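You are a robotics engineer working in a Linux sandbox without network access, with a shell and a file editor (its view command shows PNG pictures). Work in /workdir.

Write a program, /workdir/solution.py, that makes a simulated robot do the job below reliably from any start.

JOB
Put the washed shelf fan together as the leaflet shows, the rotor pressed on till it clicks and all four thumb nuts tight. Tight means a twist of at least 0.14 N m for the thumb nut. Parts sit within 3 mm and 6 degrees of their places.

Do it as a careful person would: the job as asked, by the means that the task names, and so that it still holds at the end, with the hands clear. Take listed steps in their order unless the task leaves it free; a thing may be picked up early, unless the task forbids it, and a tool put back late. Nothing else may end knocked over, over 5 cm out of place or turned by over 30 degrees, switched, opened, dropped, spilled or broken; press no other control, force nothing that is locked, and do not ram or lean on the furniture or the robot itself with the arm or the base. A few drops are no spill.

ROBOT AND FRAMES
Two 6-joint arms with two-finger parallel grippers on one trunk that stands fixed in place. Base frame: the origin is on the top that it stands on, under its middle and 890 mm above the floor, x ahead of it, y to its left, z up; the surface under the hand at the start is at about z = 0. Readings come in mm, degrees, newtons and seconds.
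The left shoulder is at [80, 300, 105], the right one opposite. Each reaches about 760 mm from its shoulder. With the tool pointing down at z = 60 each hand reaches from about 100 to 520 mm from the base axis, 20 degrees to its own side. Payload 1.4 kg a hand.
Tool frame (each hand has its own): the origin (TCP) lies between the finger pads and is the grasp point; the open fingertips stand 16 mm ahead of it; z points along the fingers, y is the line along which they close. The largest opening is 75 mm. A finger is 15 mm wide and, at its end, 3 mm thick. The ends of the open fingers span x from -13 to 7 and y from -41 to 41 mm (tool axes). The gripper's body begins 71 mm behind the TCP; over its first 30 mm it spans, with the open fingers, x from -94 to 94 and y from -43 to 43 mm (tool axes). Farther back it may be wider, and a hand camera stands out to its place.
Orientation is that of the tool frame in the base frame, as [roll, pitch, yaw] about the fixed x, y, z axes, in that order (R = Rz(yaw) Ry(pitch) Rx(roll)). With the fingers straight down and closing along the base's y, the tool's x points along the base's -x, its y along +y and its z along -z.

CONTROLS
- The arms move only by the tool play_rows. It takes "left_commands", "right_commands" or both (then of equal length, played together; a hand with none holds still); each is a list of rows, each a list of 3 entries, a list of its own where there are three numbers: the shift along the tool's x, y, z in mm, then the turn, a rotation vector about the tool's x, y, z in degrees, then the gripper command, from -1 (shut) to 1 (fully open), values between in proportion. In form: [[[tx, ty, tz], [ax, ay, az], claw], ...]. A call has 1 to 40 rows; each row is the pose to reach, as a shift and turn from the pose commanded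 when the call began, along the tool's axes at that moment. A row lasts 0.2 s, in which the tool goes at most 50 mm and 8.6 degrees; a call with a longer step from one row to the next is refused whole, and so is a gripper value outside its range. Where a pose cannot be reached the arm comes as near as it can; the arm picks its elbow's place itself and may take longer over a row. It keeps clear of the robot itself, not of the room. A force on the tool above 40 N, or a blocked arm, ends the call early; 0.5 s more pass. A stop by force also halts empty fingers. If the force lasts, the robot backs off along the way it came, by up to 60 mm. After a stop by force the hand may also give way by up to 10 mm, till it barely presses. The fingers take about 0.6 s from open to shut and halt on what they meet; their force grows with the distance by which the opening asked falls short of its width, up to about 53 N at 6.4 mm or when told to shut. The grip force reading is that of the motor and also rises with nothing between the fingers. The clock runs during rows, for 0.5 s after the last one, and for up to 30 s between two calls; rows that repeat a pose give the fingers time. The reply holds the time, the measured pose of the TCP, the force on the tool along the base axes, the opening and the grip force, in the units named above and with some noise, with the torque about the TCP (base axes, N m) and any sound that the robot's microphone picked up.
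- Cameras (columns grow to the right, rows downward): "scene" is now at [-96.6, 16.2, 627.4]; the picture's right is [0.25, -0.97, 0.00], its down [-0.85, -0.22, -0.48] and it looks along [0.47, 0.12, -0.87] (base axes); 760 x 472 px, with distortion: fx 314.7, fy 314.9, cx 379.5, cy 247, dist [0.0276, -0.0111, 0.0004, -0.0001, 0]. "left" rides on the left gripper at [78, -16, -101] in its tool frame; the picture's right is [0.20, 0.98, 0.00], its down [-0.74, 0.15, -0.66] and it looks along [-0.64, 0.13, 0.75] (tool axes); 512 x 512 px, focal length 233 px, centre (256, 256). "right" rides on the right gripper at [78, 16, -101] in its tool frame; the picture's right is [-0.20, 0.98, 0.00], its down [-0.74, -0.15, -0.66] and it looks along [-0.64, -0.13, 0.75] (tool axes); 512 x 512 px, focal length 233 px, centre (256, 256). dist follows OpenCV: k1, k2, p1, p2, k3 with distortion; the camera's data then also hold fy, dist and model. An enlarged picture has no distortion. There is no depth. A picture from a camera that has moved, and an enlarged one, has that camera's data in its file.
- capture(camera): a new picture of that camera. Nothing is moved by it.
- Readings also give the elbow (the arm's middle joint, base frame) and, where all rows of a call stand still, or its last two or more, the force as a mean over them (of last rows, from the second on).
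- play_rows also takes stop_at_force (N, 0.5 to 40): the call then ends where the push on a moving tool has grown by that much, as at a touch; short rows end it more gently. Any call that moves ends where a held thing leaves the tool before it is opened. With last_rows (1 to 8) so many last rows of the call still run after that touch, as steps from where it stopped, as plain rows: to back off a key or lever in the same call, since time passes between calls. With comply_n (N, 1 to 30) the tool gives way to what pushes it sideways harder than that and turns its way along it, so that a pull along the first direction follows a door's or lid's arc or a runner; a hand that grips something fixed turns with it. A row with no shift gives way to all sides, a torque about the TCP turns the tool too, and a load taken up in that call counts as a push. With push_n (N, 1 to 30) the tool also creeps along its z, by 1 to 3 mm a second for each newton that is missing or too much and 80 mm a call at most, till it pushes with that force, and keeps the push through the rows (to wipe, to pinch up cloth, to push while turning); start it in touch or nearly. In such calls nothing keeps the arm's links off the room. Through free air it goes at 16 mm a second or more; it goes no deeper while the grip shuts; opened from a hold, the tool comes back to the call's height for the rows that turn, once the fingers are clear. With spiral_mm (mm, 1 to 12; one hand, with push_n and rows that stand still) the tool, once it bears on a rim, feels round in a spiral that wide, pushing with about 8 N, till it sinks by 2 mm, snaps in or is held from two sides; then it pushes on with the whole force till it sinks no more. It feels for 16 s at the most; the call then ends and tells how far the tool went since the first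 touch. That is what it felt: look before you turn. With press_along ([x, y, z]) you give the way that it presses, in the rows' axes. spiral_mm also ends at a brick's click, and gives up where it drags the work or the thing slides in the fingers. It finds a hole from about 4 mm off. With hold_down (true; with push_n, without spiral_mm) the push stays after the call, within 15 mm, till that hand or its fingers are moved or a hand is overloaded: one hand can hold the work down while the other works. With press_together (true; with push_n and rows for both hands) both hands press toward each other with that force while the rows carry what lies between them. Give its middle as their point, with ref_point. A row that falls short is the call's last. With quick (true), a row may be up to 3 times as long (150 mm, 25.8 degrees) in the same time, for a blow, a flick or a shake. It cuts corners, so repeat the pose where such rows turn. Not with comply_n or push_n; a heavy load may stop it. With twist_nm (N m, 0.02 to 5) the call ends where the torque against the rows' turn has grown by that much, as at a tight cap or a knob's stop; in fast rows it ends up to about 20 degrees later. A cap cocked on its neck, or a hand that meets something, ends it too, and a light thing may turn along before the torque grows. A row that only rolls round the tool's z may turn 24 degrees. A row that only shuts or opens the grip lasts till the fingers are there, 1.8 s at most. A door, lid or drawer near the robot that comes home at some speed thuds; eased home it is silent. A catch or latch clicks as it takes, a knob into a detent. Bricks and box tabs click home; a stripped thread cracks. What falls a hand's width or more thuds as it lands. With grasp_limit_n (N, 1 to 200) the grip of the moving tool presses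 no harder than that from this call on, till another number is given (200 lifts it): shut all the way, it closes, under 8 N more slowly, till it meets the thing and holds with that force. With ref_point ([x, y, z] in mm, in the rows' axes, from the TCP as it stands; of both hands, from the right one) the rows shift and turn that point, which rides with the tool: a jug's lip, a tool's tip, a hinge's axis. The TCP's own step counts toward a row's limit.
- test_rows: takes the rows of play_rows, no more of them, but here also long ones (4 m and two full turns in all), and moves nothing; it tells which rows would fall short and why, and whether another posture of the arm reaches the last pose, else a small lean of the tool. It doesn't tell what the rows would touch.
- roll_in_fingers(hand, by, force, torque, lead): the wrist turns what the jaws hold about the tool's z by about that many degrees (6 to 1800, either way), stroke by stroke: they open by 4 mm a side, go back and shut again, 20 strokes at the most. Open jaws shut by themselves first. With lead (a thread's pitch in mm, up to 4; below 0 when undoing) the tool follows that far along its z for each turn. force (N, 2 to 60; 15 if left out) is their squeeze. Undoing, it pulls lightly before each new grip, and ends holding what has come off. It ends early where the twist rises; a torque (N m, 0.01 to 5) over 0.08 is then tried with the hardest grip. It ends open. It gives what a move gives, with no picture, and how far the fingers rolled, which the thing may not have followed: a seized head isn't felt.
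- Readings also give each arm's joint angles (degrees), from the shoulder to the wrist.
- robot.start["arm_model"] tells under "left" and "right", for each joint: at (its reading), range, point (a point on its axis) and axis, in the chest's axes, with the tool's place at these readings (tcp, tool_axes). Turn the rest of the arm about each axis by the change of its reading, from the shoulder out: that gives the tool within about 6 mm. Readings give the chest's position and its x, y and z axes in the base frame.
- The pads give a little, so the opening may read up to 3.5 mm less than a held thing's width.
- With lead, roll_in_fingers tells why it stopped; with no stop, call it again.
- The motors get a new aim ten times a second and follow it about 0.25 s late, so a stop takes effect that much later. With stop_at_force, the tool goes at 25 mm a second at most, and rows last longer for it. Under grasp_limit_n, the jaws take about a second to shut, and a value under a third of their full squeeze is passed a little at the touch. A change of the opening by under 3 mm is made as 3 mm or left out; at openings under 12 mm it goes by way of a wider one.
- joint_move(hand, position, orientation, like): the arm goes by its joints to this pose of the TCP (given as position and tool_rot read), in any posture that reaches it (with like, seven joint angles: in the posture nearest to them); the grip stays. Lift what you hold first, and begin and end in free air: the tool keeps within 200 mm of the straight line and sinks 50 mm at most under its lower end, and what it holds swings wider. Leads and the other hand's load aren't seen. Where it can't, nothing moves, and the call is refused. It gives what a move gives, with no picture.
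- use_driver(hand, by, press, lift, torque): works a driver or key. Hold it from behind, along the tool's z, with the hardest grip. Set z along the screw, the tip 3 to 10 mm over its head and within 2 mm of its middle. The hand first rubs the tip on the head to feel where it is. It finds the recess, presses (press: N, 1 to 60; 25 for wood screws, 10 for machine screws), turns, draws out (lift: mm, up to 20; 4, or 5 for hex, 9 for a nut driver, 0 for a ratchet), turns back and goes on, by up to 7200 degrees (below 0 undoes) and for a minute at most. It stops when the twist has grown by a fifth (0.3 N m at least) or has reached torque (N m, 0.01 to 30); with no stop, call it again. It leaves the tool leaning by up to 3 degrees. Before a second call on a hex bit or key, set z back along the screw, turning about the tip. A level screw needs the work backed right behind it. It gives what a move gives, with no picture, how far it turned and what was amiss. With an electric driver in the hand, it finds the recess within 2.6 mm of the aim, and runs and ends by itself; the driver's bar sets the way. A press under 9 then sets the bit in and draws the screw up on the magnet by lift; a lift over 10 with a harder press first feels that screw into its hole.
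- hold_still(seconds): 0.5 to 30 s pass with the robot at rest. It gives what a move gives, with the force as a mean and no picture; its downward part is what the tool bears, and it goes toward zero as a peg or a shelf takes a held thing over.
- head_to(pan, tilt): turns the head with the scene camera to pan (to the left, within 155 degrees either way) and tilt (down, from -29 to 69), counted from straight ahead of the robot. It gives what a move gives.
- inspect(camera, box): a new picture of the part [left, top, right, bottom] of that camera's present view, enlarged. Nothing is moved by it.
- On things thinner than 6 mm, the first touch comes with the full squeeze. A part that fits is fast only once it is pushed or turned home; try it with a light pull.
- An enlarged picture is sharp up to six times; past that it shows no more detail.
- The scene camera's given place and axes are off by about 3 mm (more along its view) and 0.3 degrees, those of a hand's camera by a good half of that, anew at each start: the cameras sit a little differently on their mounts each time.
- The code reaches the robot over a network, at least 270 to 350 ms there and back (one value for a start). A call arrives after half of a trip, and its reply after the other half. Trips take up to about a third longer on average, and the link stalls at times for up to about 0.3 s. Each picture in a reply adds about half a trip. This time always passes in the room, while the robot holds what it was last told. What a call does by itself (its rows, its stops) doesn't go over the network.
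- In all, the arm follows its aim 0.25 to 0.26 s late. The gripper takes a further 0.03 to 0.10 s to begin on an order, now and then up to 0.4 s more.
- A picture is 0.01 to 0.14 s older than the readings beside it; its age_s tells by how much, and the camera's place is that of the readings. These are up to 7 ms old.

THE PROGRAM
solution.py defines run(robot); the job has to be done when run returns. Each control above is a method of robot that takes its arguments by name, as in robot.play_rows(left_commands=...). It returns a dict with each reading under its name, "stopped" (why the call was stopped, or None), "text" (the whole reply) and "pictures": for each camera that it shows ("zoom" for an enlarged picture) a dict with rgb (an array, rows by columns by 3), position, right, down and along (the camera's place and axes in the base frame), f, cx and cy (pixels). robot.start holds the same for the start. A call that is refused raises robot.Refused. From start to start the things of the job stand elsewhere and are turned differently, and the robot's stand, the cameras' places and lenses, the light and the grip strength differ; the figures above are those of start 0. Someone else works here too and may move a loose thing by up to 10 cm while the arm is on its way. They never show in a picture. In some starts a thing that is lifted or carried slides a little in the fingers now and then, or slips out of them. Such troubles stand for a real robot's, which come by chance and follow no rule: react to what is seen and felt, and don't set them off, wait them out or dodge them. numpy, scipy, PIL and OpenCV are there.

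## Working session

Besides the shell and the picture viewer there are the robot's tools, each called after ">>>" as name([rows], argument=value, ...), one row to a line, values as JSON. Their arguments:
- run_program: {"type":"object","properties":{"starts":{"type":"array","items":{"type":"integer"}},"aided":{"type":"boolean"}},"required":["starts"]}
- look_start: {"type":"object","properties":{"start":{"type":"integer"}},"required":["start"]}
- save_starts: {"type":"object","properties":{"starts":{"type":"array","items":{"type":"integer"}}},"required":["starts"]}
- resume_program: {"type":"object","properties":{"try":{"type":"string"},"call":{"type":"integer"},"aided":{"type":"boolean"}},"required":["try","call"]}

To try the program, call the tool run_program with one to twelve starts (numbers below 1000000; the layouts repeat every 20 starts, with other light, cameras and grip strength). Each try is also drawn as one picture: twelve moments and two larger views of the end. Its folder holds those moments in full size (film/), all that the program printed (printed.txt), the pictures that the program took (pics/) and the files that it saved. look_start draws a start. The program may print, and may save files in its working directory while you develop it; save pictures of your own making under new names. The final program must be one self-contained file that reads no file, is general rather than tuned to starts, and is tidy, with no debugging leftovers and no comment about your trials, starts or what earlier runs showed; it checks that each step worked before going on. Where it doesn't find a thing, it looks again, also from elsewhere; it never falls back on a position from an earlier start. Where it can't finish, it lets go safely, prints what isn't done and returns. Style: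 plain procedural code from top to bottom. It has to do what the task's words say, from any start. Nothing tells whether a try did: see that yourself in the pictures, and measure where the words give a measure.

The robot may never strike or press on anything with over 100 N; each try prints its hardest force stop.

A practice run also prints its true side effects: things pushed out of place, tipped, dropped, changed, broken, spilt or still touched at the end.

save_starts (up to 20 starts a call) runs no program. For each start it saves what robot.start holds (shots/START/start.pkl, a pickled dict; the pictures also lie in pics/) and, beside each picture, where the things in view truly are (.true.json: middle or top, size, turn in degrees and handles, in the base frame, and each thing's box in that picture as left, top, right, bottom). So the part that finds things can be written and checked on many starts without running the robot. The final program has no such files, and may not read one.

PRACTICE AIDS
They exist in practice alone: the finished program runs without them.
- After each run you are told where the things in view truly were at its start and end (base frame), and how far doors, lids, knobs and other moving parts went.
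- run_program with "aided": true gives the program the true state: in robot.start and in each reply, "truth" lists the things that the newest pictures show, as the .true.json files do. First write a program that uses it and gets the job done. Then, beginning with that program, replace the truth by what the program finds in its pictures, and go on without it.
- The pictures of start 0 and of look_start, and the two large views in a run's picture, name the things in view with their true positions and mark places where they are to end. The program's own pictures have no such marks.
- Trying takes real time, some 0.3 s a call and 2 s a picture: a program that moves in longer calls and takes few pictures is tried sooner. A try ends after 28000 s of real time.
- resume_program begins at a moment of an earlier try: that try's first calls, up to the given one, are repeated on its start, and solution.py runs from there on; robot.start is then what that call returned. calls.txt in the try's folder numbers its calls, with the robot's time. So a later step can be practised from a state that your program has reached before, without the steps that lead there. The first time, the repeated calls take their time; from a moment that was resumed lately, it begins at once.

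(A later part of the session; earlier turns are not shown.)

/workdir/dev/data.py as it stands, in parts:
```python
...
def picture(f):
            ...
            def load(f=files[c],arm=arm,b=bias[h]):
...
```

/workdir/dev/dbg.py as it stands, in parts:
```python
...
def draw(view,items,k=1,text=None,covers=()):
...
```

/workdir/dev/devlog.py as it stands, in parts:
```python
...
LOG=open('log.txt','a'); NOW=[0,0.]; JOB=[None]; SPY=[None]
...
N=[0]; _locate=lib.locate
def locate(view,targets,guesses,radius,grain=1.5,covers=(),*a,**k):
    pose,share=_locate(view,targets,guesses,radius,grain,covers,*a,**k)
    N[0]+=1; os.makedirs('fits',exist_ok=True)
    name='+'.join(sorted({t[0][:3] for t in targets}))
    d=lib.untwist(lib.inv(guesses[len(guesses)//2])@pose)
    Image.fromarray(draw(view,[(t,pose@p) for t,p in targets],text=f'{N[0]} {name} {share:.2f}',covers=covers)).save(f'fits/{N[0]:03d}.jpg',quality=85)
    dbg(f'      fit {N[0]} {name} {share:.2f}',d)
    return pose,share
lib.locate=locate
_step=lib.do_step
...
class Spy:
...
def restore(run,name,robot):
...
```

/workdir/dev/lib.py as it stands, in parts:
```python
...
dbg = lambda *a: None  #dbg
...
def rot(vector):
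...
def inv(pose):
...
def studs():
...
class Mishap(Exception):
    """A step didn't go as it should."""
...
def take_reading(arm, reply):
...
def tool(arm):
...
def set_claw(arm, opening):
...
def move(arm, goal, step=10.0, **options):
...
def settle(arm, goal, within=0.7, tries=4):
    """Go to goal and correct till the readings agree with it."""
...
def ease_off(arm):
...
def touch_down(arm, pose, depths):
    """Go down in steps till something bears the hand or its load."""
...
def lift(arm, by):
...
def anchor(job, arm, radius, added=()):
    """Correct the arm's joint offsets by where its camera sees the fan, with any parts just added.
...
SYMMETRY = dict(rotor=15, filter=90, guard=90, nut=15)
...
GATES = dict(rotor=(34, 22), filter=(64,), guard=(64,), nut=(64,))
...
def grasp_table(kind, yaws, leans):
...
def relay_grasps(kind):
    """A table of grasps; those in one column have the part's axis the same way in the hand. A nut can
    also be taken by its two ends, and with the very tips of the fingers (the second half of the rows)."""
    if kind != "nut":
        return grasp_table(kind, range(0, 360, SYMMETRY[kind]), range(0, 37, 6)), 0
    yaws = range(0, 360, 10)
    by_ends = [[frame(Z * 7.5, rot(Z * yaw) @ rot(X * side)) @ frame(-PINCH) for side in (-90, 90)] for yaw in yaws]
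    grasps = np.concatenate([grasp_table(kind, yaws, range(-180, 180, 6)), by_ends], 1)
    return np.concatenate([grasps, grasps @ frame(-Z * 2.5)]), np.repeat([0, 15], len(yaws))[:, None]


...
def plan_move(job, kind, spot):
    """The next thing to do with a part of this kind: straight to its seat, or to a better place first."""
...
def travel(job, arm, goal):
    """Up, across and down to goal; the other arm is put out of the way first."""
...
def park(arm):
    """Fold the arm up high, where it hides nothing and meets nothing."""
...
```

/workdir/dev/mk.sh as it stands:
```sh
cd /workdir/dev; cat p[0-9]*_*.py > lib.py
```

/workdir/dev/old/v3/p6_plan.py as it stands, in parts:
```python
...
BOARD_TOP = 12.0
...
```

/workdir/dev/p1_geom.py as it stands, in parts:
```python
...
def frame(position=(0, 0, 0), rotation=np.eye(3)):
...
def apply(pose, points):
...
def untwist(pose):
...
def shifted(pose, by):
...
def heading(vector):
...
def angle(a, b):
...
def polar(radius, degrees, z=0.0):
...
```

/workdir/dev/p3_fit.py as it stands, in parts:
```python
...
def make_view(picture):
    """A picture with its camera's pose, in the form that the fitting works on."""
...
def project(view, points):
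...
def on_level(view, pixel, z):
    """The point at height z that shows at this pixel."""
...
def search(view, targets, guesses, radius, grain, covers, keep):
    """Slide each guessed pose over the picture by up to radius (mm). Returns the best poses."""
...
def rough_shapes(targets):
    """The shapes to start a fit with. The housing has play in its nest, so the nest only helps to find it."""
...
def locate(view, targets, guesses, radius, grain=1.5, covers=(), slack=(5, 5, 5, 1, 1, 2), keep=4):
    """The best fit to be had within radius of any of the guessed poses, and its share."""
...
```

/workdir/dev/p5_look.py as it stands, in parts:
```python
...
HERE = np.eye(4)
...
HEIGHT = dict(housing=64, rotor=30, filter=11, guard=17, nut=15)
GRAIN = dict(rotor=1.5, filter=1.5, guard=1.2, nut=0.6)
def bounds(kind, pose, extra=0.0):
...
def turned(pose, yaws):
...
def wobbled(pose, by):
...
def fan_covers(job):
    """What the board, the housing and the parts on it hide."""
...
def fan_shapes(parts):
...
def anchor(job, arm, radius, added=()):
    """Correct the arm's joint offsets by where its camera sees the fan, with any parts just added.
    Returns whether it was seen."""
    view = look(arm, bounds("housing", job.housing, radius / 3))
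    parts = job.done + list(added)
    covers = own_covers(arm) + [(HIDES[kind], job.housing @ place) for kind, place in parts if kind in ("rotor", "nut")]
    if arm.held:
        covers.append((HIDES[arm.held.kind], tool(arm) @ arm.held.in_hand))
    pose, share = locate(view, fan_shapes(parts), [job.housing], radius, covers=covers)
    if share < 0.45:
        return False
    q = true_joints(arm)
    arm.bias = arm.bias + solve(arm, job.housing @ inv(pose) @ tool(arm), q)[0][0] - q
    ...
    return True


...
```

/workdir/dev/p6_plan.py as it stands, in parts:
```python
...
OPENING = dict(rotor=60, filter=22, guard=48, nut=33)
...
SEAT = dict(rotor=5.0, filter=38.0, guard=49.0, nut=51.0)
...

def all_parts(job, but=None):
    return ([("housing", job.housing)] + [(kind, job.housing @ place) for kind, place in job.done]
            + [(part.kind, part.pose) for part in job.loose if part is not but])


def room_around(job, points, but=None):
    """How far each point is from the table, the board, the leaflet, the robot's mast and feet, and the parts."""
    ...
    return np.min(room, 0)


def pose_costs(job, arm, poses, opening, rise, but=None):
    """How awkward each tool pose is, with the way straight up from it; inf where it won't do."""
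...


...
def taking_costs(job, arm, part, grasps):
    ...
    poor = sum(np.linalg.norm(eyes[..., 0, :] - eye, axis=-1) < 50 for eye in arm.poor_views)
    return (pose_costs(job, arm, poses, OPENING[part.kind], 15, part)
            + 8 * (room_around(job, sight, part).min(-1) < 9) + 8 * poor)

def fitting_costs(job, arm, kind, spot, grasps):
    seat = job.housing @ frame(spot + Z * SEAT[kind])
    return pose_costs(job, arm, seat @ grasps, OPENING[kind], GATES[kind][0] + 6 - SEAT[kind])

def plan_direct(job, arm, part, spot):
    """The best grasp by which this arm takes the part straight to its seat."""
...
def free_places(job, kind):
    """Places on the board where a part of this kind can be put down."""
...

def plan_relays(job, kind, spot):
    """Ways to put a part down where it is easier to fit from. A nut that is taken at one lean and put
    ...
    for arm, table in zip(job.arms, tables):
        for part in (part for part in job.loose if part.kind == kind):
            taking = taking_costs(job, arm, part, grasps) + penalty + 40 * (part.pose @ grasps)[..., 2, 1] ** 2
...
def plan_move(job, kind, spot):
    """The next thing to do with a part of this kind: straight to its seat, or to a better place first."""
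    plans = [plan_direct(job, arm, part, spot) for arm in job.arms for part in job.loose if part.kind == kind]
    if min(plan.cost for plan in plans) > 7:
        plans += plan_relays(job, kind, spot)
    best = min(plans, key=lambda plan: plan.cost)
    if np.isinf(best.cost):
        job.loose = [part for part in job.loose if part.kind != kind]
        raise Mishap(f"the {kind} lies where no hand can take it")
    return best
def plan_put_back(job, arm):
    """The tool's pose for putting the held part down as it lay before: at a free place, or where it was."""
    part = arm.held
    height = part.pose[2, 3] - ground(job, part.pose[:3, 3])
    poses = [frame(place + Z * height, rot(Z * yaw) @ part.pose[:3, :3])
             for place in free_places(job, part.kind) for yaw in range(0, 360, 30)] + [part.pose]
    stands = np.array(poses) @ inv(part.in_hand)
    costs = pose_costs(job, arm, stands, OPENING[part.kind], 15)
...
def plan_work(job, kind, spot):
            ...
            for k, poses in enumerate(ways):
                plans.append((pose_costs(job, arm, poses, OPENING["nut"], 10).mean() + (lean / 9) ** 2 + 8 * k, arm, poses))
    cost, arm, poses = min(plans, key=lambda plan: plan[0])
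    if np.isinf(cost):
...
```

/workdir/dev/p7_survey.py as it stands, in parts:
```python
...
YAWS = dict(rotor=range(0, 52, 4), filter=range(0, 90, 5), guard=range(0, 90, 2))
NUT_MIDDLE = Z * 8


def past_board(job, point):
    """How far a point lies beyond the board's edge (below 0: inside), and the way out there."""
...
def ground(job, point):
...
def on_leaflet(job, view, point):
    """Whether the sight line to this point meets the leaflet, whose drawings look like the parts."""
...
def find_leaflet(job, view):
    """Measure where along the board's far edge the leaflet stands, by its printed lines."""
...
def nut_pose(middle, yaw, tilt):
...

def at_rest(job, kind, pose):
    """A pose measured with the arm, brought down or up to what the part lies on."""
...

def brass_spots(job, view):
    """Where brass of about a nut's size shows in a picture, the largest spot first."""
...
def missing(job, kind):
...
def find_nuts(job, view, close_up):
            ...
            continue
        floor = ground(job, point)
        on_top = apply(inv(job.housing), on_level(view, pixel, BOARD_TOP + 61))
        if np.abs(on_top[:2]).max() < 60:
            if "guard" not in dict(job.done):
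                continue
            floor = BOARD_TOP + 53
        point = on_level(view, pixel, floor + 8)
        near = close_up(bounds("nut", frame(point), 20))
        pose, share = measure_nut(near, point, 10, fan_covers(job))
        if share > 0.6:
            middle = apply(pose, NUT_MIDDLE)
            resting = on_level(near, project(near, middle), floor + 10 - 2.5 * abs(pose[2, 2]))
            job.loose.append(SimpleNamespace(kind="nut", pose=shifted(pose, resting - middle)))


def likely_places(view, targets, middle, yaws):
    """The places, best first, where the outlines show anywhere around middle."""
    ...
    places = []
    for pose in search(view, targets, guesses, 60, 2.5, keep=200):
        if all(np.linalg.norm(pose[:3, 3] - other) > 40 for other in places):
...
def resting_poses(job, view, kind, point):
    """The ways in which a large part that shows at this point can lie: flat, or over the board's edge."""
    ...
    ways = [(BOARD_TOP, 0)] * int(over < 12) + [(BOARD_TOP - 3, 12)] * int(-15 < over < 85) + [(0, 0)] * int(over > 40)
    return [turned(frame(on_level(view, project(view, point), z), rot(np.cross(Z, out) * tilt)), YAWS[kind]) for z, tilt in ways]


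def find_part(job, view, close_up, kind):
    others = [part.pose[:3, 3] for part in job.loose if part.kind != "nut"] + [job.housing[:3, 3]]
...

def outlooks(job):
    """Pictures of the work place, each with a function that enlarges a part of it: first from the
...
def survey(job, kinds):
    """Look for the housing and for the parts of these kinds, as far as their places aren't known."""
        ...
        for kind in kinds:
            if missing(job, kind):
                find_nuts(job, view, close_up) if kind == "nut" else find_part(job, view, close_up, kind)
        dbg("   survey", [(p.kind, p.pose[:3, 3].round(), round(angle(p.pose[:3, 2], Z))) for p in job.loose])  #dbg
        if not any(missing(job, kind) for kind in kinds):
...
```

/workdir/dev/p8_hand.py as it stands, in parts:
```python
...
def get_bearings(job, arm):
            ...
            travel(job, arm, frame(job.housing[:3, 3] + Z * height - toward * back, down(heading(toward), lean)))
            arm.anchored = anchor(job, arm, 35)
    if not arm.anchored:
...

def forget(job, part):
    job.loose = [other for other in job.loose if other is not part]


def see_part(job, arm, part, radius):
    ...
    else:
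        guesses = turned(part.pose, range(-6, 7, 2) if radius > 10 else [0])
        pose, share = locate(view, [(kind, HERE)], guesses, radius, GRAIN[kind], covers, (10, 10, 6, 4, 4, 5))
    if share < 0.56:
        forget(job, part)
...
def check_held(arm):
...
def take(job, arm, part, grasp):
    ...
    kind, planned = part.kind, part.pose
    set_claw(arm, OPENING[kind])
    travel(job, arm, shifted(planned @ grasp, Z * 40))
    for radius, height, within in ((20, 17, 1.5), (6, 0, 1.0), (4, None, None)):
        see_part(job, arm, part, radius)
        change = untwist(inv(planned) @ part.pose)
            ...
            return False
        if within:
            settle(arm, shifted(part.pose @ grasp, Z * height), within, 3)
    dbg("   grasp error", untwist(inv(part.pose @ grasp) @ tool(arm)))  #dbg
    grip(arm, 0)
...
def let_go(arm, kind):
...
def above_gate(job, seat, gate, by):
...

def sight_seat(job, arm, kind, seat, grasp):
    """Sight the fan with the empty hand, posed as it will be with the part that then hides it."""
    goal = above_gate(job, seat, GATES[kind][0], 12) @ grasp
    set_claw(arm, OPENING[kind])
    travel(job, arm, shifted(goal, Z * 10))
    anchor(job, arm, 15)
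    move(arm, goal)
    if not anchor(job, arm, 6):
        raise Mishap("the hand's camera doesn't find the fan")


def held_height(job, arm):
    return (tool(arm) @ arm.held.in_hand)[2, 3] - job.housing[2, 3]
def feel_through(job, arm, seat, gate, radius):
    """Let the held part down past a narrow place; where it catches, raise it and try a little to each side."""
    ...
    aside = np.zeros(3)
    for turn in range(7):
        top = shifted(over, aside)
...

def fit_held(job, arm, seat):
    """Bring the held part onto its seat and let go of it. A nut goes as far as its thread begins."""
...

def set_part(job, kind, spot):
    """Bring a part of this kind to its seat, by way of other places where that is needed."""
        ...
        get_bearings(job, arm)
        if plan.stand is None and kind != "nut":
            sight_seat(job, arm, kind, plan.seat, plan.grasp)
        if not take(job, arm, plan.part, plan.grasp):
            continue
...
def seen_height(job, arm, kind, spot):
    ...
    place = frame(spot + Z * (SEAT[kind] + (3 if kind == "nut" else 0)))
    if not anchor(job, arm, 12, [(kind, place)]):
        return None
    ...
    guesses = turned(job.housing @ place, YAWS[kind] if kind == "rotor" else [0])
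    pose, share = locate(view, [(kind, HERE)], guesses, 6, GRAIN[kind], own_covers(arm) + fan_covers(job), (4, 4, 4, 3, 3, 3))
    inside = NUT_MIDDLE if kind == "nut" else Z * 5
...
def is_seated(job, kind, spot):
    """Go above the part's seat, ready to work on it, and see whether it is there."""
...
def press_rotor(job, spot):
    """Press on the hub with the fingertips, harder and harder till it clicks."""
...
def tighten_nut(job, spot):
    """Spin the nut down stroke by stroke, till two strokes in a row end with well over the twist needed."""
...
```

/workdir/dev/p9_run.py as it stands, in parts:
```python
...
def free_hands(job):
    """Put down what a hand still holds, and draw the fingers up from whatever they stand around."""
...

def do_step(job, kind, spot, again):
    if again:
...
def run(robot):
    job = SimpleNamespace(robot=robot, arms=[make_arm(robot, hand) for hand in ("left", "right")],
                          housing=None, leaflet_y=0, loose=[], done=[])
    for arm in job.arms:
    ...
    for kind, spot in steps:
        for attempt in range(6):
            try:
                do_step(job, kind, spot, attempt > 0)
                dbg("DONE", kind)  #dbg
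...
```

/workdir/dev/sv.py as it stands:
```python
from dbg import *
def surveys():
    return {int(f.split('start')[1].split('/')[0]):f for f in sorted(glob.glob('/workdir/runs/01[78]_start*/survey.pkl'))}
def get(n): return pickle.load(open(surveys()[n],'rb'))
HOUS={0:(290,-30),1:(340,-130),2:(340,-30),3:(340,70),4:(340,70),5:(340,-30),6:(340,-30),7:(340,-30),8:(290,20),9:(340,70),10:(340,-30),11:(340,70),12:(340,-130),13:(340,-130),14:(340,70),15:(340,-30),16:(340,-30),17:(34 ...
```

```bash
cd /workdir/dev; python - <<'E'
def sub(f,a,b):
    s=open(f).read(); assert s.count(a)==1,(f,a,s.count(a)); open(f,'w').write(s.replace(a,b))
sub('p5_look.py','''    pose, share = locate(view, fan_shapes(parts), [job.housing], radius, covers=covers)
''','''    guesses = turned(job.housing, (0, -3, 3) if radius > 30 else [0])
    pose, share = locate(view, fan_shapes(parts), guesses, radius, covers=covers, keep=3 + len(guesses))
''')
f='p6_plan.py'
sub(f,'def all_parts(job, but=None):','def all_parts(job, but):')
sub(f,'for part in job.loose if part is not but])','for part in job.loose if all(part is not other for other in but)])')
sub(f,'def room_around(job, points, but=None):','def room_around(job, points, but=()):')
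sub(f,'def pose_costs(job, arm, poses, opening, rise, but=None):','def pose_costs(job, arm, poses, opening, rise, but=()):')
sub(f,'OPENING[part.kind], 15, part)\n            + 8 * (room_around(job, sight, part)','OPENING[part.kind], 15, [part])\n            + 8 * (room_around(job, sight, [part])')
sub(f,'GATES[kind][0] + 6 - SEAT[kind])','GATES[kind][0] + 6 - SEAT[kind], job.loose)')
sub(f,'def plan_relays(job, kind, spot):','def plan_relays(job, kind, parts, spot):')
sub(f,'for part in (part for part in job.loose if part.kind == kind):','for part in parts:')
sub(f,'''    """The next thing to do with a part of this kind: straight to its seat, or to a better place first."""
    plans = [plan_direct(job, arm, part, spot) for arm in job.arms for part in job.loose if part.kind == kind]
    if min(plan.cost for plan in plans) > 7:
        plans += plan_relays(job, kind, spot)
''','''    """The next thing to do with a part of this kind: straight to its seat, or to a better place first.
    A nut that has fallen onto the fan comes before the others."""
    parts = [part for part in job.loose if part.kind == kind]
    parts = [part for part in parts if part.pose[2, 3] > 45] or parts
    plans = [plan_direct(job, arm, part, spot) for arm in job.arms for part in parts]
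    if min(plan.cost for plan in plans) > 7:
        plans += plan_relays(job, kind, parts, spot)
''')
sub(f,'''    """The tool's pose for putting the held part down as it lay before: at a free place, or where it was."""
    part = arm.held
    height = part.pose[2, 3] - ground(job, part.pose[:3, 3])
    poses = [frame(place + Z * height, rot(Z * yaw) @ part.pose[:3, :3])
             for place in free_places(job, part.kind) for yaw in range(0, 360, 30)] + [part.pose]
''','''    """The tool's pose for putting the held part down, the same side up: at a free place, or where it was."""
    part = arm.held
    lying = resting_nut(np.zeros(3), part.pose) if part.kind == "nut" else HERE
    poses = [frame(place, rot(Z * yaw)) @ lying
             for place in free_places(job, part.kind) for yaw in range(0, 360, 30)] + [part.pose]
''')
sub(f,'''                plans.append((pose_costs(job, arm, poses, OPENING["nut"], 10).mean() + (lean / 9) ** 2 + 8 * k, arm, poses))
''','''                costs = pose_costs(job, arm, poses, OPENING["nut"], 10, job.loose)
                plans.append((costs.mean() + (lean / 9) ** 2 + 8 * k, arm, poses))
''')
f='p7_survey.py'
s=open(f).read()
a,b=s.index('def at_rest'),s.index('def brass_spots')
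s=s[:a]+'''def resting_nut(place, pose):
    """A nut lying at this place, the way up that it has in pose."""
    tilt = 90 * round(angle(pose[:3, 2], Z) / 90)
    return nut_pose(place + Z * (10 if tilt == 90 else 7.5), heading(pose[:3, 2]) * (tilt == 90), tilt)


def at_rest(job, kind, pose, eye=None):
    """A measured pose, brought down or up to what the part lies on: along the sight line, if an eye is given."""
    middle = apply(pose, NUT_MIDDLE) if kind == "nut" else pose[:3, 3]
    if kind == "nut":
        pose = resting_nut(middle * [1, 1, 0] + Z * (ground(job, middle) + 53 * (middle[2] > 50)), pose)
        height = apply(pose, NUT_MIDDLE)[2]
    else:
        over, tilt = past_board(job, middle)[0], angle(pose[:3, 2], Z)
        height = BOARD_TOP * (over < 25) if tilt < 4 else max(0, BOARD_TOP - max(0, over) * np.tan(np.radians(tilt)))
        height = middle[2] if middle[2] > height + 8 else height
        pose = shifted(pose, Z * (height - middle[2]))
    if eye is None:
        return pose
    return shifted(pose, (middle - eye) * [1, 1, 0] * (height - middle[2]) / min(middle[2] - eye[2], -50))


def measure_nut(view, middle, radius, covers):
    """Fit a nut near this point in each way that it can lie: upright, upside down, on its side."""
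    ways = [[nut_pose(middle, 0, 0)], [nut_pose(middle, 0, 180)], [nut_pose(middle, yaw, 90) for yaw in range(0, 360, 20)]]
    fits = [locate(view, [("nut", HERE)], guesses, radius, GRAIN["nut"], covers, (5, 5, 5, 2.5, 2.5, 0.5), 3) for guesses in ways]
    dbg("     nut shares", [round(f[1], 2) for f in fits])  #dbg
    return fits[np.argmax(np.add([share for _, share in fits], [0, 0.04, 0]))]


'''+s[b:]
a,b=s.index('        floor = ground(job, point)\n'),s.index('def likely_places')
s=s[:a]+'''        floor = ground(job, point)
        on_top = apply(inv(job.housing), on_level(view, pixel, BOARD_TOP + 61))
        if np.abs(on_top[:2]).max() < 60:
            if "guard" not in dict(job.done) or np.linalg.norm(np.abs(on_top[:2]) - 52.5) < 8:
                continue
            floor = BOARD_TOP + 53
        point = on_level(view, pixel, floor + 8)
        near = close_up(bounds("nut", frame(point), 20))
        pose, share = measure_nut(near, point, 10, fan_covers(job))
        if share > 0.55:
            pose = shifted(pose, on_level(near, project(near, apply(pose, NUT_MIDDLE)), floor + 8) - apply(pose, NUT_MIDDLE))
            job.loose.append(SimpleNamespace(kind="nut", pose=at_rest(job, "nut", pose, near["pose"][:3, 3])))


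'''+s[b:]
s=s.replace('search(view, targets, guesses, 60, 2.5, keep=200)','search(view, targets, guesses, 60, 2.5, (), 200)')
a,b=s.index('def find_part'),s.index('def outlooks')
s=s[:a]+'''def accept(job, view, kind, pose, share):
    """Note a large part, if it fits well and most of it is in the picture."""
    pixels = project(view, bounds(kind, pose))
    if share < 0.5 or np.all((pixels > 0) & (pixels < view["size"]), 1).mean() < 0.6 or on_leaflet(job, view, pose[:3, 3]):
        return False
    job.loose.append(SimpleNamespace(kind=kind, pose=at_rest(job, kind, pose, view["pose"][:3, 3])))
    return True


def find_part(job, view, close_up, kind):
    others = [part.pose[:3, 3] for part in job.loose if part.kind != "nut"] + [job.housing[:3, 3]]
    places = [point for point in likely_places(view, [(kind, HERE)], job.housing[:3, 3], YAWS[kind][::len(YAWS[kind]) // 6])
              if min(np.linalg.norm(point - others, axis=1)) > 85 and not on_leaflet(job, view, point)]
    for point in places[:3]:
        near = close_up(bounds(kind, frame(point), 20))
        fits = [locate(near, [(kind, HERE)], guesses, 18, GRAIN[kind], fan_covers(job), (5, 5, 2, 2, 2, 4))
                for guesses in resting_poses(job, near, kind, point)]
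        if accept(job, near, kind, *max(fits, key=lambda item: item[1])):
            return True
    return False


def find_fallen(job, close_up, kind):
    """Look for a large part that leans against the fan, or lies on top of it."""
    ways = [(125, 12, 12), (110, 20, 24), (95, 35, 38), (85, 45, 54), (25, 60, 12), (0, 30, 20)]
    guesses = [job.housing @ frame(polar(away, side, z), rot(polar(tilt, side + 90)) @ rot(Z * yaw))
               for (away, z, tilt), side, yaw in product(ways, range(0, 360, 30), YAWS[kind][::len(YAWS[kind]) // 5])]
    view = close_up(bounds("housing", job.housing, 90))
    pose, share = locate(view, [(kind, HERE)], guesses, 40, GRAIN[kind], fan_covers(job), (6, 6, 6, 5, 5, 5), 12)
    view = close_up(bounds(kind, pose, 20))
    for by in (12, 8, 5):
        pose, share = locate(view, [(kind, HERE)], wobbled(pose, by), 15, GRAIN[kind], fan_covers(job), (6, 6, 6, 4, 4, 4), 6)
    return accept(job, view, kind, pose, share)


def find_housing(job, view, close_up):
    """The housing stands level in its nest, in the middle of the board."""
    targets = fan_shapes(job.done)
    for point in likely_places(view, rough_shapes(targets), np.array([330, 0, BOARD_TOP]), (-12, 0, 12))[:2]:
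        near = close_up(bounds("housing", frame(point), 10))
        pose, share = locate(near, targets, turned(frame(point), range(-18, 19, 6)), 18, slack=(5, 5, 3, 0.3, 0.3, 3))
        if share > 0.42:
            job.housing = frame(on_level(near, project(near, pose[:3, 3]), BOARD_TOP), rot(Z * heading(pose[:3, 0])))
            return


'''+s[b:]
s=s.replace('''            if missing(job, kind):
                find_nuts(job, view, close_up) if kind == "nut" else find_part(job, view, close_up, kind)
''','''            if missing(job, kind) and kind == "nut":
                find_nuts(job, view, close_up)
            elif missing(job, kind) and not find_part(job, view, close_up, kind) and kind in job.handled:
                find_fallen(job, close_up, kind)
''')
open(f,'w').write(s)
E
sh mk.sh; cat > t11.py <<'E'
from sv import *
import time,lib,sys
from multiprocessing import Pool
cv2.setNumThreads(1)
_loc=lib.locate; LOG=[]
def loc(view,t,*a,**k):
    r=_loc(view,t,*a,**k); LOG.append('%s%.2f'%(t[0][0][0],r[1])); return r
lib.locate=loc
def one(n):
    LOG.clear()
    s=get(n); v=make_view(s['wide']); h=HOUS[n%20]; o=[]
    job=SimpleNamespace(housing=None,loose=[],done=[])
    def close_up(points):
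        c=points.mean(0); best=min(s['zooms'],key=lambda z:np.linalg.norm(c-z[1]['centre'])+50*((z[0]=='nut')!=(np.ptp(points[:,0])<80)))
        if np.linalg.norm((c-best[1]['centre'])[:2])<25: return make_view(best[2])
        return v
    t0=time.time()
    find_housing(job,v,close_up)
    o.append(f'{n} housing {(untwist(job.housing)-np.r_[h,12,0,0,0])[[0,1,5]].round(1)}')
    find_leaflet(job,v)
    for k in ('filter','rotor','guard'): find_part(job,v,close_up,k)
    find_nuts(job,v,close_up)
    off=job.housing[:3,3]-np.r_[h,12]
    for p in job.loose:
        c=apply(p.pose,Z*HEIGHT[p.kind]/2); t=min([t for t in s['truth'] if p.kind in t['name']],key=lambda t:np.linalg.norm(c-t['centre']))
        tilt=angle(p.pose[:3,2],Z)
        o.append('%s %.1f/%.1f'%(p.kind[0],np.linalg.norm((c-t['centre']-off)[:2]),(c-t['centre'])[2])+(f' tilt {tilt:.0f} vs {t["tilt"]} <<<' if abs(tilt-t['tilt'])>3 else ''))
    return ' '.join(o)+f" missing {[k for k in ('filter','rotor','guard','nut') if missing(job,k)]} {time.time()-t0:.0f}s\n     "+' '.join(LOG)
for r in Pool(2).imap(one,list(map(int,sys.argv[1:])) or surveys()): print(r)
E
time python t11.py
```

```text
20 housing [-0.4  5.4  0.3] f 1.4/-0.5 r 2.0/-0.0 g 1.5/1.5 n 3.6/-1.0 n 1.9/-1.0 n 2.4/-1.0 missing ['nut'] 7s
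     h0.87 f0.88 r0.93 g0.79 g0.71 n0.92 n0.58 n0.66 n0.90 n0.55 n0.48 n0.88 n0.58 n0.59
21 housing [-2.1 -1.2 -0.3] f 1.8/-0.5 r 1.2/0.6 g 0.7/0.5 n 1.0/-1.0 n 1.2/-1.0 n 1.8/-1.0 n 1.3/0.0 missing [] 8s
     h0.85 f0.91 f0.91 r0.92 r0.92 g0.86 n0.95 n0.58 n0.74 n0.99 n0.61 n0.41 n0.93 n0.58 n0.65 n0.36 n0.49 n0.77
22 housing [ 4.8 -1.3  0.2] f 1.4/-0.5 r 2.2/-0.0 g 3.0/0.5 n 3.3/-1.0 n 1.5/-1.0 n 1.3/-1.0 n 1.7/0.0 missing [] 8s
     h0.91 f0.95 r0.92 r0.92 g0.82 n0.81 n0.50 n0.73 n0.89 n0.58 n0.68 n0.95 n0.58 n0.40 n0.66 n0.82 n0.39
23 housing [ 4.6  3.2 -0.1] f 6.9/7.9 r 7.1/9.1 g 3.8/0.5 n 4.3/-1.0 n 4.0/-1.0 n 3.1/-1.0 missing ['nut'] 8s
     h0.85 f0.84 f0.83 r0.96 r0.94 g0.08 g0.12 g0.71 n0.88 n0.58 n0.64 n0.94 n0.57 n0.64 n0.93 n0.56 n0.47
24 housing [-2.4  1.5  0.3] f 1.4/-0.5 r 2.1/-0.1 g 1.9/0.5 n 0.7/-1.0 n 0.5/-1.0 n 0.8/-1.0 n 0.8/-1.0 missing [] 8s
     h0.85 f0.96 f0.96 r0.93 g0.85 n0.88 n0.56 n0.66 n0.87 n0.57 n0.57 n0.89 n0.57 n0.76 n1.00 n0.61 n0.42
25 housing [-4.   8.2  0.2] f 1.0/-0.5 r 0.4/-0.0 g 0.6/0.5 n 1.7/-1.0 n 1.6/-1.0 n 0.6/-1.0 n 0.9/-1.0 missing [] 8s
     h0.92 f0.81 f0.83 r0.97 r0.97 g0.84 n0.90 n0.58 n0.65 n0.91 n0.57 n0.72 n1.00 n0.60 n0.43 n0.92 n0.58 n0.70
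26 housing [-0.9  6.1  0. ] f 0.7/-0.5 r 1.0/-0.0 g 0.5/0.5 n 0.3/-1.0 n 1.0/-1.0 n 1.2/-1.0 n 0.6/0.0 missing [] 8s
     h0.92 f0.98 r0.94 r0.94 g0.87 n1.00 n0.61 n0.34 n0.99 n0.60 n0.44 n0.88 n0.58 n0.57 n0.54 n0.59 n0.88
27 housing [ 5.5 -1.5  0.4] f 2.6/-0.5 r 3.3/-0.0 g 4.5/0.5 n 2.8/-1.0 n 2.2/-1.0 n 2.8/-1.0 n 0.6/-1.0 missing [] 7s
     h0.91 f0.90 r0.91 g0.86 n0.94 n0.60 n0.74 n0.91 n0.57 n0.71 n0.92 n0.54 n0.45 n0.89 n0.53 n0.38
28 housing [-0.8  2.9  0.1] f 1.0/0.1 r 0.6/-0.0 g 1.9/0.5 n 0.9/-1.0 n 0.7/-1.0 n 0.7/-1.0 n 0.7/-1.0 missing [] 7s
     h0.92 f0.82 f0.80 r0.93 g0.83 n0.91 n0.57 n0.63 n0.90 n0.50 n0.47 n0.90 n0.54 n0.44 n0.92 n0.58 n0.72
29 housing [ 2.5 -2.8 -0.2] f 2.4/-0.5 r 1.8/-0.0 g 2.4/0.5 n 3.3/-1.0 n 2.5/-1.0 n 1.9/-1.0 n 1.9/-1.0 missing [] 7s
     h0.85 f0.91 r0.97 g0.83 n0.93 n0.56 n0.66 n0.84 n0.57 n0.49 n0.85 n0.56 n0.65 n0.89 n0.57 n0.74
30 housing [3.8 1.5 0.1] f 1.0/-0.5 r 1.0/-1.1 g 1.1/0.5 n 2.7/-1.0 n 0.4/-1.0 n 0.8/-1.0 n 0.9/-1.0 missing [] 7s
     h0.91 f0.95 r0.93 r0.93 g0.86 n0.94 n0.59 n0.72 n0.99 n0.60 n0.43 n0.92 n0.55 n0.47 n0.88 n0.57 n0.50
31 housing [ 7.5 -1.  -0.2] f 4.3/-0.5 r 6.8/9.8 g 3.2/0.5 n 5.8/-1.0 n 2.2/-1.0 n 2.6/-1.0 n 3.4/0.0 missing [] 7s
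     h0.85 f0.84 f0.83 r0.94 g0.77 n0.95 n0.60 n0.73 n0.93 n0.55 n0.41 n0.89 n0.54 n0.40 n0.63 n0.84 n0.47
32 housing [ 0.8 -0.2 -0.1] f 1.1/-0.5 r 0.7/-0.0 g 1.1/0.5 n 0.4/-1.0 n 0.7/-1.0 n 1.0/-1.0 n 1.9/0.0 missing [] 7s
     h0.90 f0.89 f0.89 r0.92 g0.28 g0.82 n0.99 n0.61 n0.40 n0.97 n0.59 n0.40 n0.93 n0.57 n0.49 n0.66 n0.83 n0.61
33 housing [2.  0.3 0. ] f 0.4/-0.5 r 0.7/-0.0 g 0.3/1.5 n 0.2/-1.0 n 0.3/-1.0 n 0.5/-1.0 n 0.5/-1.0 missing [] 7s
     h0.85 f0.96 r0.96 g0.75 g0.37 n0.98 n0.57 n0.46 n0.89 n0.56 n0.69 n1.00 n0.61 n0.40 n0.93 n0.57 n0.36
34 housing [-1.4 -0.  -0.2] f 0.9/-0.5 r 0.5/-0.0 g 0.7/0.5 n 1.4/-1.0 n 1.5/-1.0 n 1.7/-1.0 n 1.0/-1.0 missing [] 7s
     h0.86 f0.97 r0.94 g0.85 n0.94 n0.60 n0.70 n0.95 n0.59 n0.74 n0.94 n0.56 n0.74 n0.91 n0.57 n0.60
35 housing [-3.2 -1.1 -0. ] f 0.1/-0.5 r 0.1/-0.0 g 0.7/0.5 n 0.5/-1.0 n 0.7/-1.0 n 0.7/-1.0 n 0.8/-1.0 missing [] 7s
     h0.89 f0.95 r0.94 g0.83 n0.84 n0.54 n0.69 n0.95 n0.56 n0.44 n1.00 n0.61 n0.41 n0.95 n0.57 n0.39
36 housing [-2.6  1.5  0.1] f 1.5/-0.5 r 1.8/-0.0 g 1.2/0.5 n 1.3/-1.0 n 2.0/0.0 n 1.4/-1.0 n 1.1/-1.0 missing [] 7s
     h0.90 f0.92 r0.93 g0.85 n0.99 n0.59 n0.40 n0.56 n0.55 n0.72 n0.96 n0.58 n0.37 n1.00 n0.61 n0.39
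37 housing [3.4 1.8 0.1] f 1.1/-0.5 r 1.0/-0.0 g 1.6/0.5 n 0.6/-1.0 n 0.6/-1.0 n 0.4/-1.0 n 1.6/0.0 missing [] 7s
     h0.92 f0.97 r0.91 g0.87 n1.00 n0.61 n0.42 n0.98 n0.60 n0.43 n0.99 n0.61 n0.40 n0.54 n0.77 n0.50
38 housing [3.1 0.7 0.1] f 0.3/-0.4 r 1.7/-0.1 g 1.2/0.5 n 0.8/-1.0 n 0.4/-1.0 n 0.6/-1.0 n 0.7/-1.0 missing [] 8s
     h0.88 f0.83 f0.83 r0.94 r0.94 g0.77 n0.93 n0.57 n0.55 n0.93 n0.59 n0.74 n0.92 n0.56 n0.70 n0.87 n0.55 n0.73
39 housing [0.6 4.5 0.3] f 1.3/-0.5 r 1.1/-0.0 g 1.3/0.5 n 0.4/-1.0 n 0.2/-1.0 n 0.3/-1.0 n 1.0/-1.0 missing [] 7s
     h0.90 f0.98 r0.89 g0.87 n0.94 n0.59 n0.69 n0.91 n0.59 n0.65 n0.92 n0.57 n0.73 n1.00 n0.61 n0.40
real	1m13.975s
user	2m24.990s
sys	0m1.363s
```

```bash
cd /workdir/dev; python - <<'E'
def sub(f,a,b):
    s=open(f).read(); assert s.count(a)==1,(f,a,s.count(a)); open(f,'w').write(s.replace(a,b))
def between(f,a,b,new):
    s=open(f).read(); i=s.index(a); j=s.index(b,i); open(f,'w').write(s[:i]+new+s[j:])
f='p7_survey.py'
between(f,'def at_rest','def measure_nut','''def rest_height(job, pose):
    """The height of a large part's underside: flat, over the board's edge, or propped up by something."""
    over, tilt = past_board(job, pose[:3, 3])[0], angle(pose[:3, 2], Z)
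    if pose[2, 3] > 45 or tilt > 20 or (tilt > 4 and over < -20):
        return max(pose[2, 3], BOARD_TOP)
    return BOARD_TOP * (over < 25) if tilt < 4 else max(0, BOARD_TOP - max(0, over) * np.tan(np.radians(tilt)))


def at_rest(job, kind, pose):
    """A pose measured with the arm, brought down or up to what the part lies on."""
    if kind != "nut":
        return shifted(pose, Z * (rest_height(job, pose) - pose[2, 3]))
    middle = apply(pose, NUT_MIDDLE)
    return resting_nut(middle * [1, 1, 0] + Z * (GUARD_TOP if middle[2] > 50 else ground(job, middle)), pose)


def along_sight(view, point, z):
    return on_level(view, project(view, point), z)


''')
sub(f,'NUT_MIDDLE = Z * 8\n','NUT_MIDDLE = Z * 8\nGUARD_TOP = BOARD_TOP + 53\n')
sub(f,'on_level(view, pixel, BOARD_TOP + 61)','on_level(view, pixel, GUARD_TOP + 8)')
sub(f,'floor = BOARD_TOP + 53','floor = GUARD_TOP')
between(f,'            pose = shifted(pose, on_level(near','\n\ndef likely_places','''            middle = along_sight(near, apply(pose, NUT_MIDDLE), floor + 10 - 2.5 * abs(pose[2, 2]))
            job.loose.append(SimpleNamespace(kind="nut", pose=resting_nut(np.r_[middle[:2], floor], pose)))
''')
sub(f,'frame(on_level(view, project(view, point), z), rot(np.cross','frame(along_sight(view, point, z), rot(np.cross')
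sub(f,'''    job.loose.append(SimpleNamespace(kind=kind, pose=at_rest(job, kind, pose, view["pose"][:3, 3])))
''','''    place = along_sight(view, pose[:3, 3], rest_height(job, pose))
    job.loose.append(SimpleNamespace(kind=kind, pose=frame(place, pose[:3, :3])))
''')
sub(f,'frame(on_level(near, project(near, pose[:3, 3]), BOARD_TOP), rot','frame(along_sight(near, pose[:3, 3], BOARD_TOP), rot')
f='p8_hand.py'
sub(f,'anchor(job, arm, 35)','anchor(job, arm, 40)')
sub(f,'''        guesses = turned(part.pose, range(-6, 7, 2) if radius > 10 else [0])
        pose, share = locate(view, [(kind, HERE)], guesses, radius, GRAIN[kind], covers, (10, 10, 6, 4, 4, 5))
    if share < 0.56:''','''        leans = angle(part.pose[:3, 2], Z) > 16
        guesses = [part.pose] if radius < 10 else wobbled(part.pose, 9) if leans else turned(part.pose, (0, -4, 4))
        pose, share = locate(view, [(kind, HERE)], guesses, radius, GRAIN[kind], covers, (5, 5, 5, 3, 3, 3))
    if share < 0.53:''')
sub(f,'''    set_claw(arm, OPENING[kind])
    travel(job, arm, shifted(planned @ grasp, Z * 40))
    for radius, height, within in ((20, 17, 1.5), (6, 0, 1.0), (4, None, None)):
''','''    up = Z if kind == "nut" else planned[:3, 2]
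    set_claw(arm, OPENING[kind])
    travel(job, arm, shifted(planned @ grasp, up * 40))
    for radius, height, within in ((24, 17, 1.5), (7, 0, 1.0)):
''')
sub(f,'''        if within:
            settle(arm, shifted(part.pose @ grasp, Z * height), within, 3)
''','''        settle(arm, shifted(part.pose @ grasp, up * height), within, 3)
''')
sub(f,'''    forget(job, part)
    part.in_hand''','''    forget(job, part)
    job.handled.add(kind)
    part.in_hand''')
between(f,'def sight_seat','def held_height','''def sight_seat(job, arm, kind, seat, grasp):
    """Bring the hand to where it holds a part over its seat, and correct the arm by the sight of the fan there."""
    goal = above_gate(job, seat, GATES[kind][0], 12) @ grasp
    travel(job, arm, shifted(goal, Z * 10))
    seen = anchor(job, arm, 28) or anchor(job, arm, 40)
    if seen:
        move(arm, goal)
    if not (seen and anchor(job, arm, 10)):
        raise Mishap("the hand's camera doesn't find the fan")


''')
between(f,'def fit_held','def set_part','''def comes_to_rest(job, arm, seat):
    """Lower the held part till it is borne; a nut goes as far as its thread begins. Returns whether
    that is at the right height."""
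    part = arm.held
    rest = shifted(seat, Z * (5.5 if part.kind == "nut" else 0))
    move(arm, shifted(rest, Z * 1.5) @ inv(part.in_hand), 4, free=False)
    touch_down(arm, rest @ inv(part.in_hand), (3, 7))
    dbg("   rests", untwist(inv(rest) @ tool(arm) @ part.in_hand))  #dbg
    return abs((tool(arm) @ part.in_hand)[2, 3] - rest[2, 3]) < 4.2


def fit_held(job, arm, seat):
    """Bring the held part onto its seat and let go of it. A large part hides the fan from the hand's camera."""
    part = arm.held
    kind = part.kind
    if kind != "nut":
        travel(job, arm, above_gate(job, seat, GATES[kind][0], 22) @ inv(part.in_hand))
    for radius in (1.8, 3.2, 2.2):
        if kind == "nut":
            sight_seat(job, arm, kind, seat, inv(part.in_hand))
        check_held(arm)
        if np.isinf(pose_costs(job, arm, [shifted(seat, Z * 4) @ inv(part.in_hand)], OPENING[kind], 5)[0]):
            raise Mishap(f"the {kind} has slid too far in the fingers")
        if all(feel_through(job, arm, seat, gate, radius) for gate in GATES[kind]) and comes_to_rest(job, arm, seat):
            return let_go(arm, kind)
        ease_off(arm)
        lift(arm, GATES[kind][0] + 14 - held_height(job, arm))
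    raise Mishap(f"the {kind} won't go on")


''')
sub(f,'''        if plan.stand is None and kind != "nut":
''','''        if plan.stand is None and kind != "nut":
            set_claw(arm, OPENING[kind])
''')
sub(f,'anchor(job, arm, 12, [(kind, place)])','anchor(job, arm, 25, [(kind, place)])')
sub(f,'fan_covers(job), (4, 4, 4, 3, 3, 3))','fan_covers(job), (2,) * 6)')
f='p9_run.py'
between(f,'def do_step','def run','''def do_step(job, kind, spot, attempt):
    """Fit one part. Later attempts begin by seeing how things stand; one of them measures all anew."""
    if attempt > 0:
        free_hands(job)
    if attempt == 3:
        job.housing = None
        for arm in job.arms:
            arm.anchored = False
    if job.housing is None:
        survey(job, [other for other in ("filter", "rotor", "guard", "nut") if other not in job.handled])
    if not (attempt > 0 and is_seated(job, kind, spot)):
        set_part(job, kind, spot)
        if not is_seated(job, kind, spot):
            raise Mishap(f"the {kind} doesn't sit in its place")
    if kind == "rotor":
        press_rotor(job, spot)
    if kind == "nut":
        tighten_nut(job, spot)
    job.loose = [part for part in job.loose if part.kind != kind or kind == "nut"]
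    job.done.append((kind, frame(spot + Z * SEAT[kind])))


''')
sub(f,'loose=[], done=[])','loose=[], handled=set(), done=[])')
sub(f,'spot, attempt > 0)','spot, attempt)')
sub(f,'range(6)','range(7)')
sub('devlog.py','''    dbg(f'      fit {N[0]} {name} {share:.2f}',d)
''','''    dbg(f'      fit {N[0]} {name} {share:.2f}',d)
    pickle.dump(dict(call=NOW[0],view={k:v for k,v in view.items() if k not in('rgb','last')},args=(targets,guesses,radius,grain,covers)+a,kw=k,pose=pose,share=share),open(f'fits/{N[0]:03d}.pkl','wb'))
''')
E
sed -i '/view\["last"\]/d' p3_fit.py; sh mk.sh
cat > t28.py <<'E'
from data import *
from dbg import draw
import time
np.set_printoptions(precision=2,suppress=True,linewidth=200)
d='/workdir/runs/024_start61'
job=pickle.load(open(d+'/ck_2.pkl','rb')); job.loose=[p for p in job.loose if p.kind!='guard']
calls=[int(l.split()[0]) for l in open(d+'/calls.txt') if 'inspect' in l]
files=dict(zip(calls,sorted(glob.glob(d+'/pics/*zoom.json'))))
_loc=lib.locate; LOG=[]
def loc(view,t,*a,**k):
    r=_loc(view,t,*a,**k); LOG.append((view,r)); print('    ',r[0][:3,3],round(angle(r[0][:3,2],Z)),round(r[1],2)); return r
lib.locate=loc
ims=[]
for c1,c2 in ((107,114),(111,111),(122,122),(127,127),(121,121),(128,128)):
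    seq=[picture(files[c1]),picture(files[c2])]; t0=time.time()
    print(c1,lib.find_fallen(job,lambda p:seq.pop(0),'guard'),round(time.time()-t0,1))
    v,(P,s)=LOG[-1]
    im=draw(v,[('guard',P)],text=f'{c1} {s:.2f}',covers=fan_covers(job)); ims.append(cv2.resize(im,(500,int(500*im.shape[0]/im.shape[1])))[:420])
H=max(i.shape[0] for i in ims); ims=[np.pad(i,((0,H-i.shape[0]),(0,0),(0,0))) for i in ims]
Image.fromarray(np.vstack([np.hstack(ims[:3]),np.hstack(ims[3:])])).save('/workdir/pics/m.png')
for p in job.loose:
    if p.kind=='guard':
        for a in job.arms:
            pl=plan_direct(job,a,p,np.zeros(3)); print(a.hand,pl.cost,angle((p.pose@pl.grasp)[:3,2],-Z))
E
python t28.py
```

```text
     [ 383.61 -213.05   45.64] 40 0.64
     [ 381.67 -211.83   48.56] 41 0.73
     [ 381.79 -211.88   48.44] 41 0.78
     [ 381.79 -211.89   48.44] 41 0.77
107 True 3.9
     [ 383.28 -212.99   46.14] 39 0.63
     [ 383.56 -212.73   46.45] 41 0.74
     [ 383.47 -212.72   46.52] 41 0.74
     [ 383.46 -212.72   46.52] 41 0.74
111 True 4.1
     [ 380.92 -210.26   50.51] 40 0.55
     [ 380.93 -209.76   50.56] 41 0.66
     [ 381.13 -209.86   50.28] 41 0.65
     [ 382.7 -210.9   48.5] 41 0.71
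122 True 3.7
     [ 381.81 -214.08   45.93] 37 0.61
     [ 379.41 -212.16   49.54] 43 0.68
     [ 378.75 -212.     50.38] 43 0.69
     [ 381.14 -213.19   47.28] 40 0.7
127 True 4.4
     [ 384.53 -153.51   56.45] 51 0.55
     [ 385.4  -163.31   55.58] 50 0.6
     [ 384.76 -163.06   56.21] 51 0.65
     [ 384.61 -162.97   56.4 ] 51 0.65
121 True 3.8
     [ 381.55 -213.34   47.03] 40 0.49
     [ 380.85 -212.45   48.09] 41 0.67
     [ 379.82 -212.34   49.47] 41 0.76
     [ 380.63 -212.62   48.51] 41 0.79
128 True 3.7
left inf 35.14568166044691
right 12.041205361343122 39.8837435479511
left inf 34.892201048709566
right inf 34.892201048709566
left inf 34.954805689144834
right 13.143549345165566 39.70944489571913
left inf 34.13451031774489
right 10.300487745854111 38.37956241413296
left inf 56.34605067763223
right inf 56.34605067763223
left inf 35.250884976821794
right 11.352388033209087 40.005103788320405
```

View /workdir/pics/m.png

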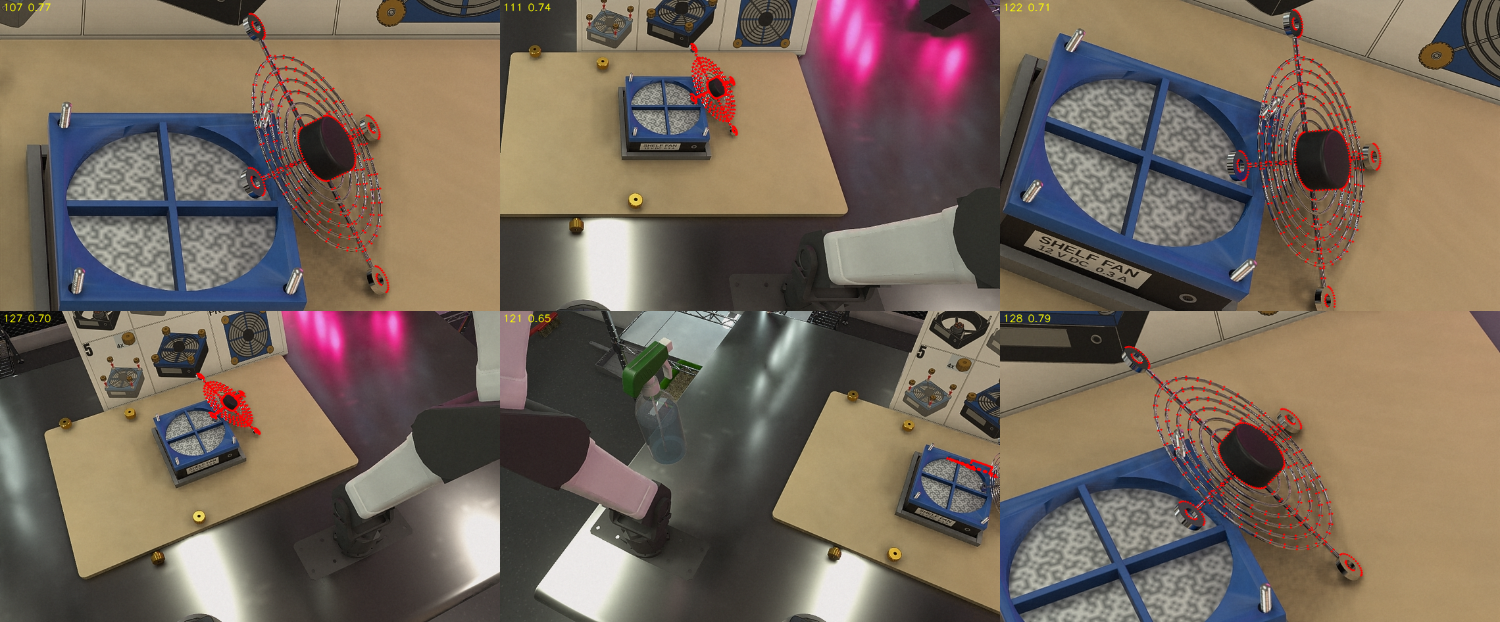

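```bash
cd /workdir/dev; python - <<'E'
def sub(f,a,b):
    s=open(f).read(); assert s.count(a)==1,(f,a,s.count(a)); open(f,'w').write(s.replace(a,b))
sub('p6_plan.py','return grasp_table(kind, range(0, 360, SYMMETRY[kind]), range(0, 37, 6)), 0','return grasp_table(kind, range(0, 360, 90 if kind == "filter" else 15), range(-30, 37, 6)), 0')
E
sh mk.sh; cat >> t28.py <<'E'
for p in list(job.loose):
    if p.kind=='guard':
        j=SimpleNamespace(**vars(job)); j.loose=[q for q in job.loose if q.kind!='guard']+[p]
        try: pl=plan_move(j,'guard',np.zeros(3)); print(pl.arm.hand,pl.cost,pl.stand is None,angle((p.pose@pl.grasp)[:3,2],-Z),angle(pl.grasp[:3,2],-Z))
        except Mishap as e: print(e)
E
python t28.py | tail -6; sed -n 96,100p ../runs/024_start61/calls.txt | cut -c1-150
cat > resume.py <<'E'
import os, sys
os.environ['OMP_NUM_THREADS']=os.environ['OPENBLAS_NUM_THREADS']='1'
sys.path.insert(0,'/workdir/dev')
import devlog, lib, cv2, numpy as np
from lib import *
cv2.setNumThreads(1)
RUN,CK,HAND,STOP='024_start61','2','right',3
def run(robot):
    spy=devlog.Spy(robot); job=devlog.restore(RUN,CK,spy)
    job.handled={'rotor','filter','guard'}; job.loose=[p for p in job.loose if p.kind!='guard']
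    for a in job.arms:
        take_reading(a,robot.start); a.lag=np.zeros(6); a.parked=a.hand!=HAND
        if a.hand==HAND: a.claw=-1.0
    steps = [(kind, np.zeros(3)) for kind in ("rotor", "filter", "guard")] + [("nut", studs()[k]) for k in (0, 3, 1, 2)]
    first=1
    for kind,spot in steps[len(job.done):STOP]:
        for attempt in range(first,7):
            try:
                lib.do_step(job,kind,spot,attempt); devlog.dbg('DONE',kind); break
            except (Mishap,robot.Refused) as t: devlog.dbg('MISHAP',kind,t); print(t)
        else: break
        first=0
    free_hands(job)
    for a in job.arms: park(a)
E
cp resume.py ../solution.py
```

```text
right 0.1301947788234089 True 42.966928240980415 6.000000000000026
right 0.12998637322951553 True 42.70526380484122 6.000000000000026
right 0.12975205131775525 True 42.79159709699269 6.000000000000026
right 0.12804115784722706 True 41.47871357457243 6.000000000000026
the guard lies where no hand can take it
right 0.13052038203350008 True 43.0874771508552 6.000000000000026
96 175.7 s play_rows
97 176.0 s inspect
98 180.1 s play_rows
99 181.4 s play_rows
100 182.9 s play_rows
```

>>> resume_program(try="024_start61", call=98)

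```text
start 61: the program ran to its end; ended at 294 s after 63 calls; force stops 0; side effects: none; picture: runs/025_start61/film.png
truly, at the start (base frame, mm): dust filter middle [219.0, -383.0, 18.0], turned 34.0 degrees; wire guard middle [422.0, -310.0, 20.0], turned -95.0 degrees; seven-vane rotor middle [325.0, 138.0, 25.0], turned -172.0 degrees; thumb nut middle [493.0, 85.0, 20.0], turned 104.0 degrees; thumb nut middle [196.0, -77.0, 20.0], turned -117.0 degrees; thumb nut middle [164.0, 9.0, 10.0], turned -90.0 degrees; thumb nut middle [464.0, -36.0, 20.0], turned -81.0 degrees; misting bottle trigger middle [269.0, 358.0, 184.0], turned to -0.0 degrees (shut 0.0, open 20.0); misting bottle middle [239.0, 363.0, 114.0], turned 170.0 degrees; fan housing middle [340.0, -130.0, 44.0], turned -90.0 degrees; fan work board middle [340.0, -130.0, 12.0], turned -90.0 degrees; fan leaflet middle [597.0, -200.0, 133.0], turned -90.0 degrees
truly, at the end (base frame, mm): dust filter middle [340.0, -130.0, 56.0], turned 180.0 degrees; wire guard middle [340.0, -130.0, 69.0], turned -90.0 degrees; seven-vane rotor middle [340.0, -130.0, 32.0], turned 94.0 degrees; thumb nut middle [493.0, 85.0, 20.0], turned 104.0 degrees; thumb nut middle [196.0, -77.0, 20.0], turned -117.0 degrees; thumb nut middle [164.0, 9.0, 10.0], turned -90.0 degrees; thumb nut middle [464.0, -36.0, 20.0], turned -81.0 degrees; misting bottle trigger middle [269.0, 358.0, 184.0], turned to -0.0 degrees (shut 0.0, open 20.0); misting bottle middle [239.0, 363.0, 114.0], turned 170.0 degrees; fan housing middle [340.0, -130.0, 44.0], turned -90.0 degrees; fan leaflet middle [597.0, -200.0, 133.0], turned -90.0 degrees; fan work board middle [340.0, -130.0, 12.0], turned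 -90.0 degrees
truly, parts that move: misting bottle trigger turns from 0 (shut) to 20 (open) degrees: -0 at the start, -0 to -0 on the way, -0 at the end
the guard isn't where it was
```

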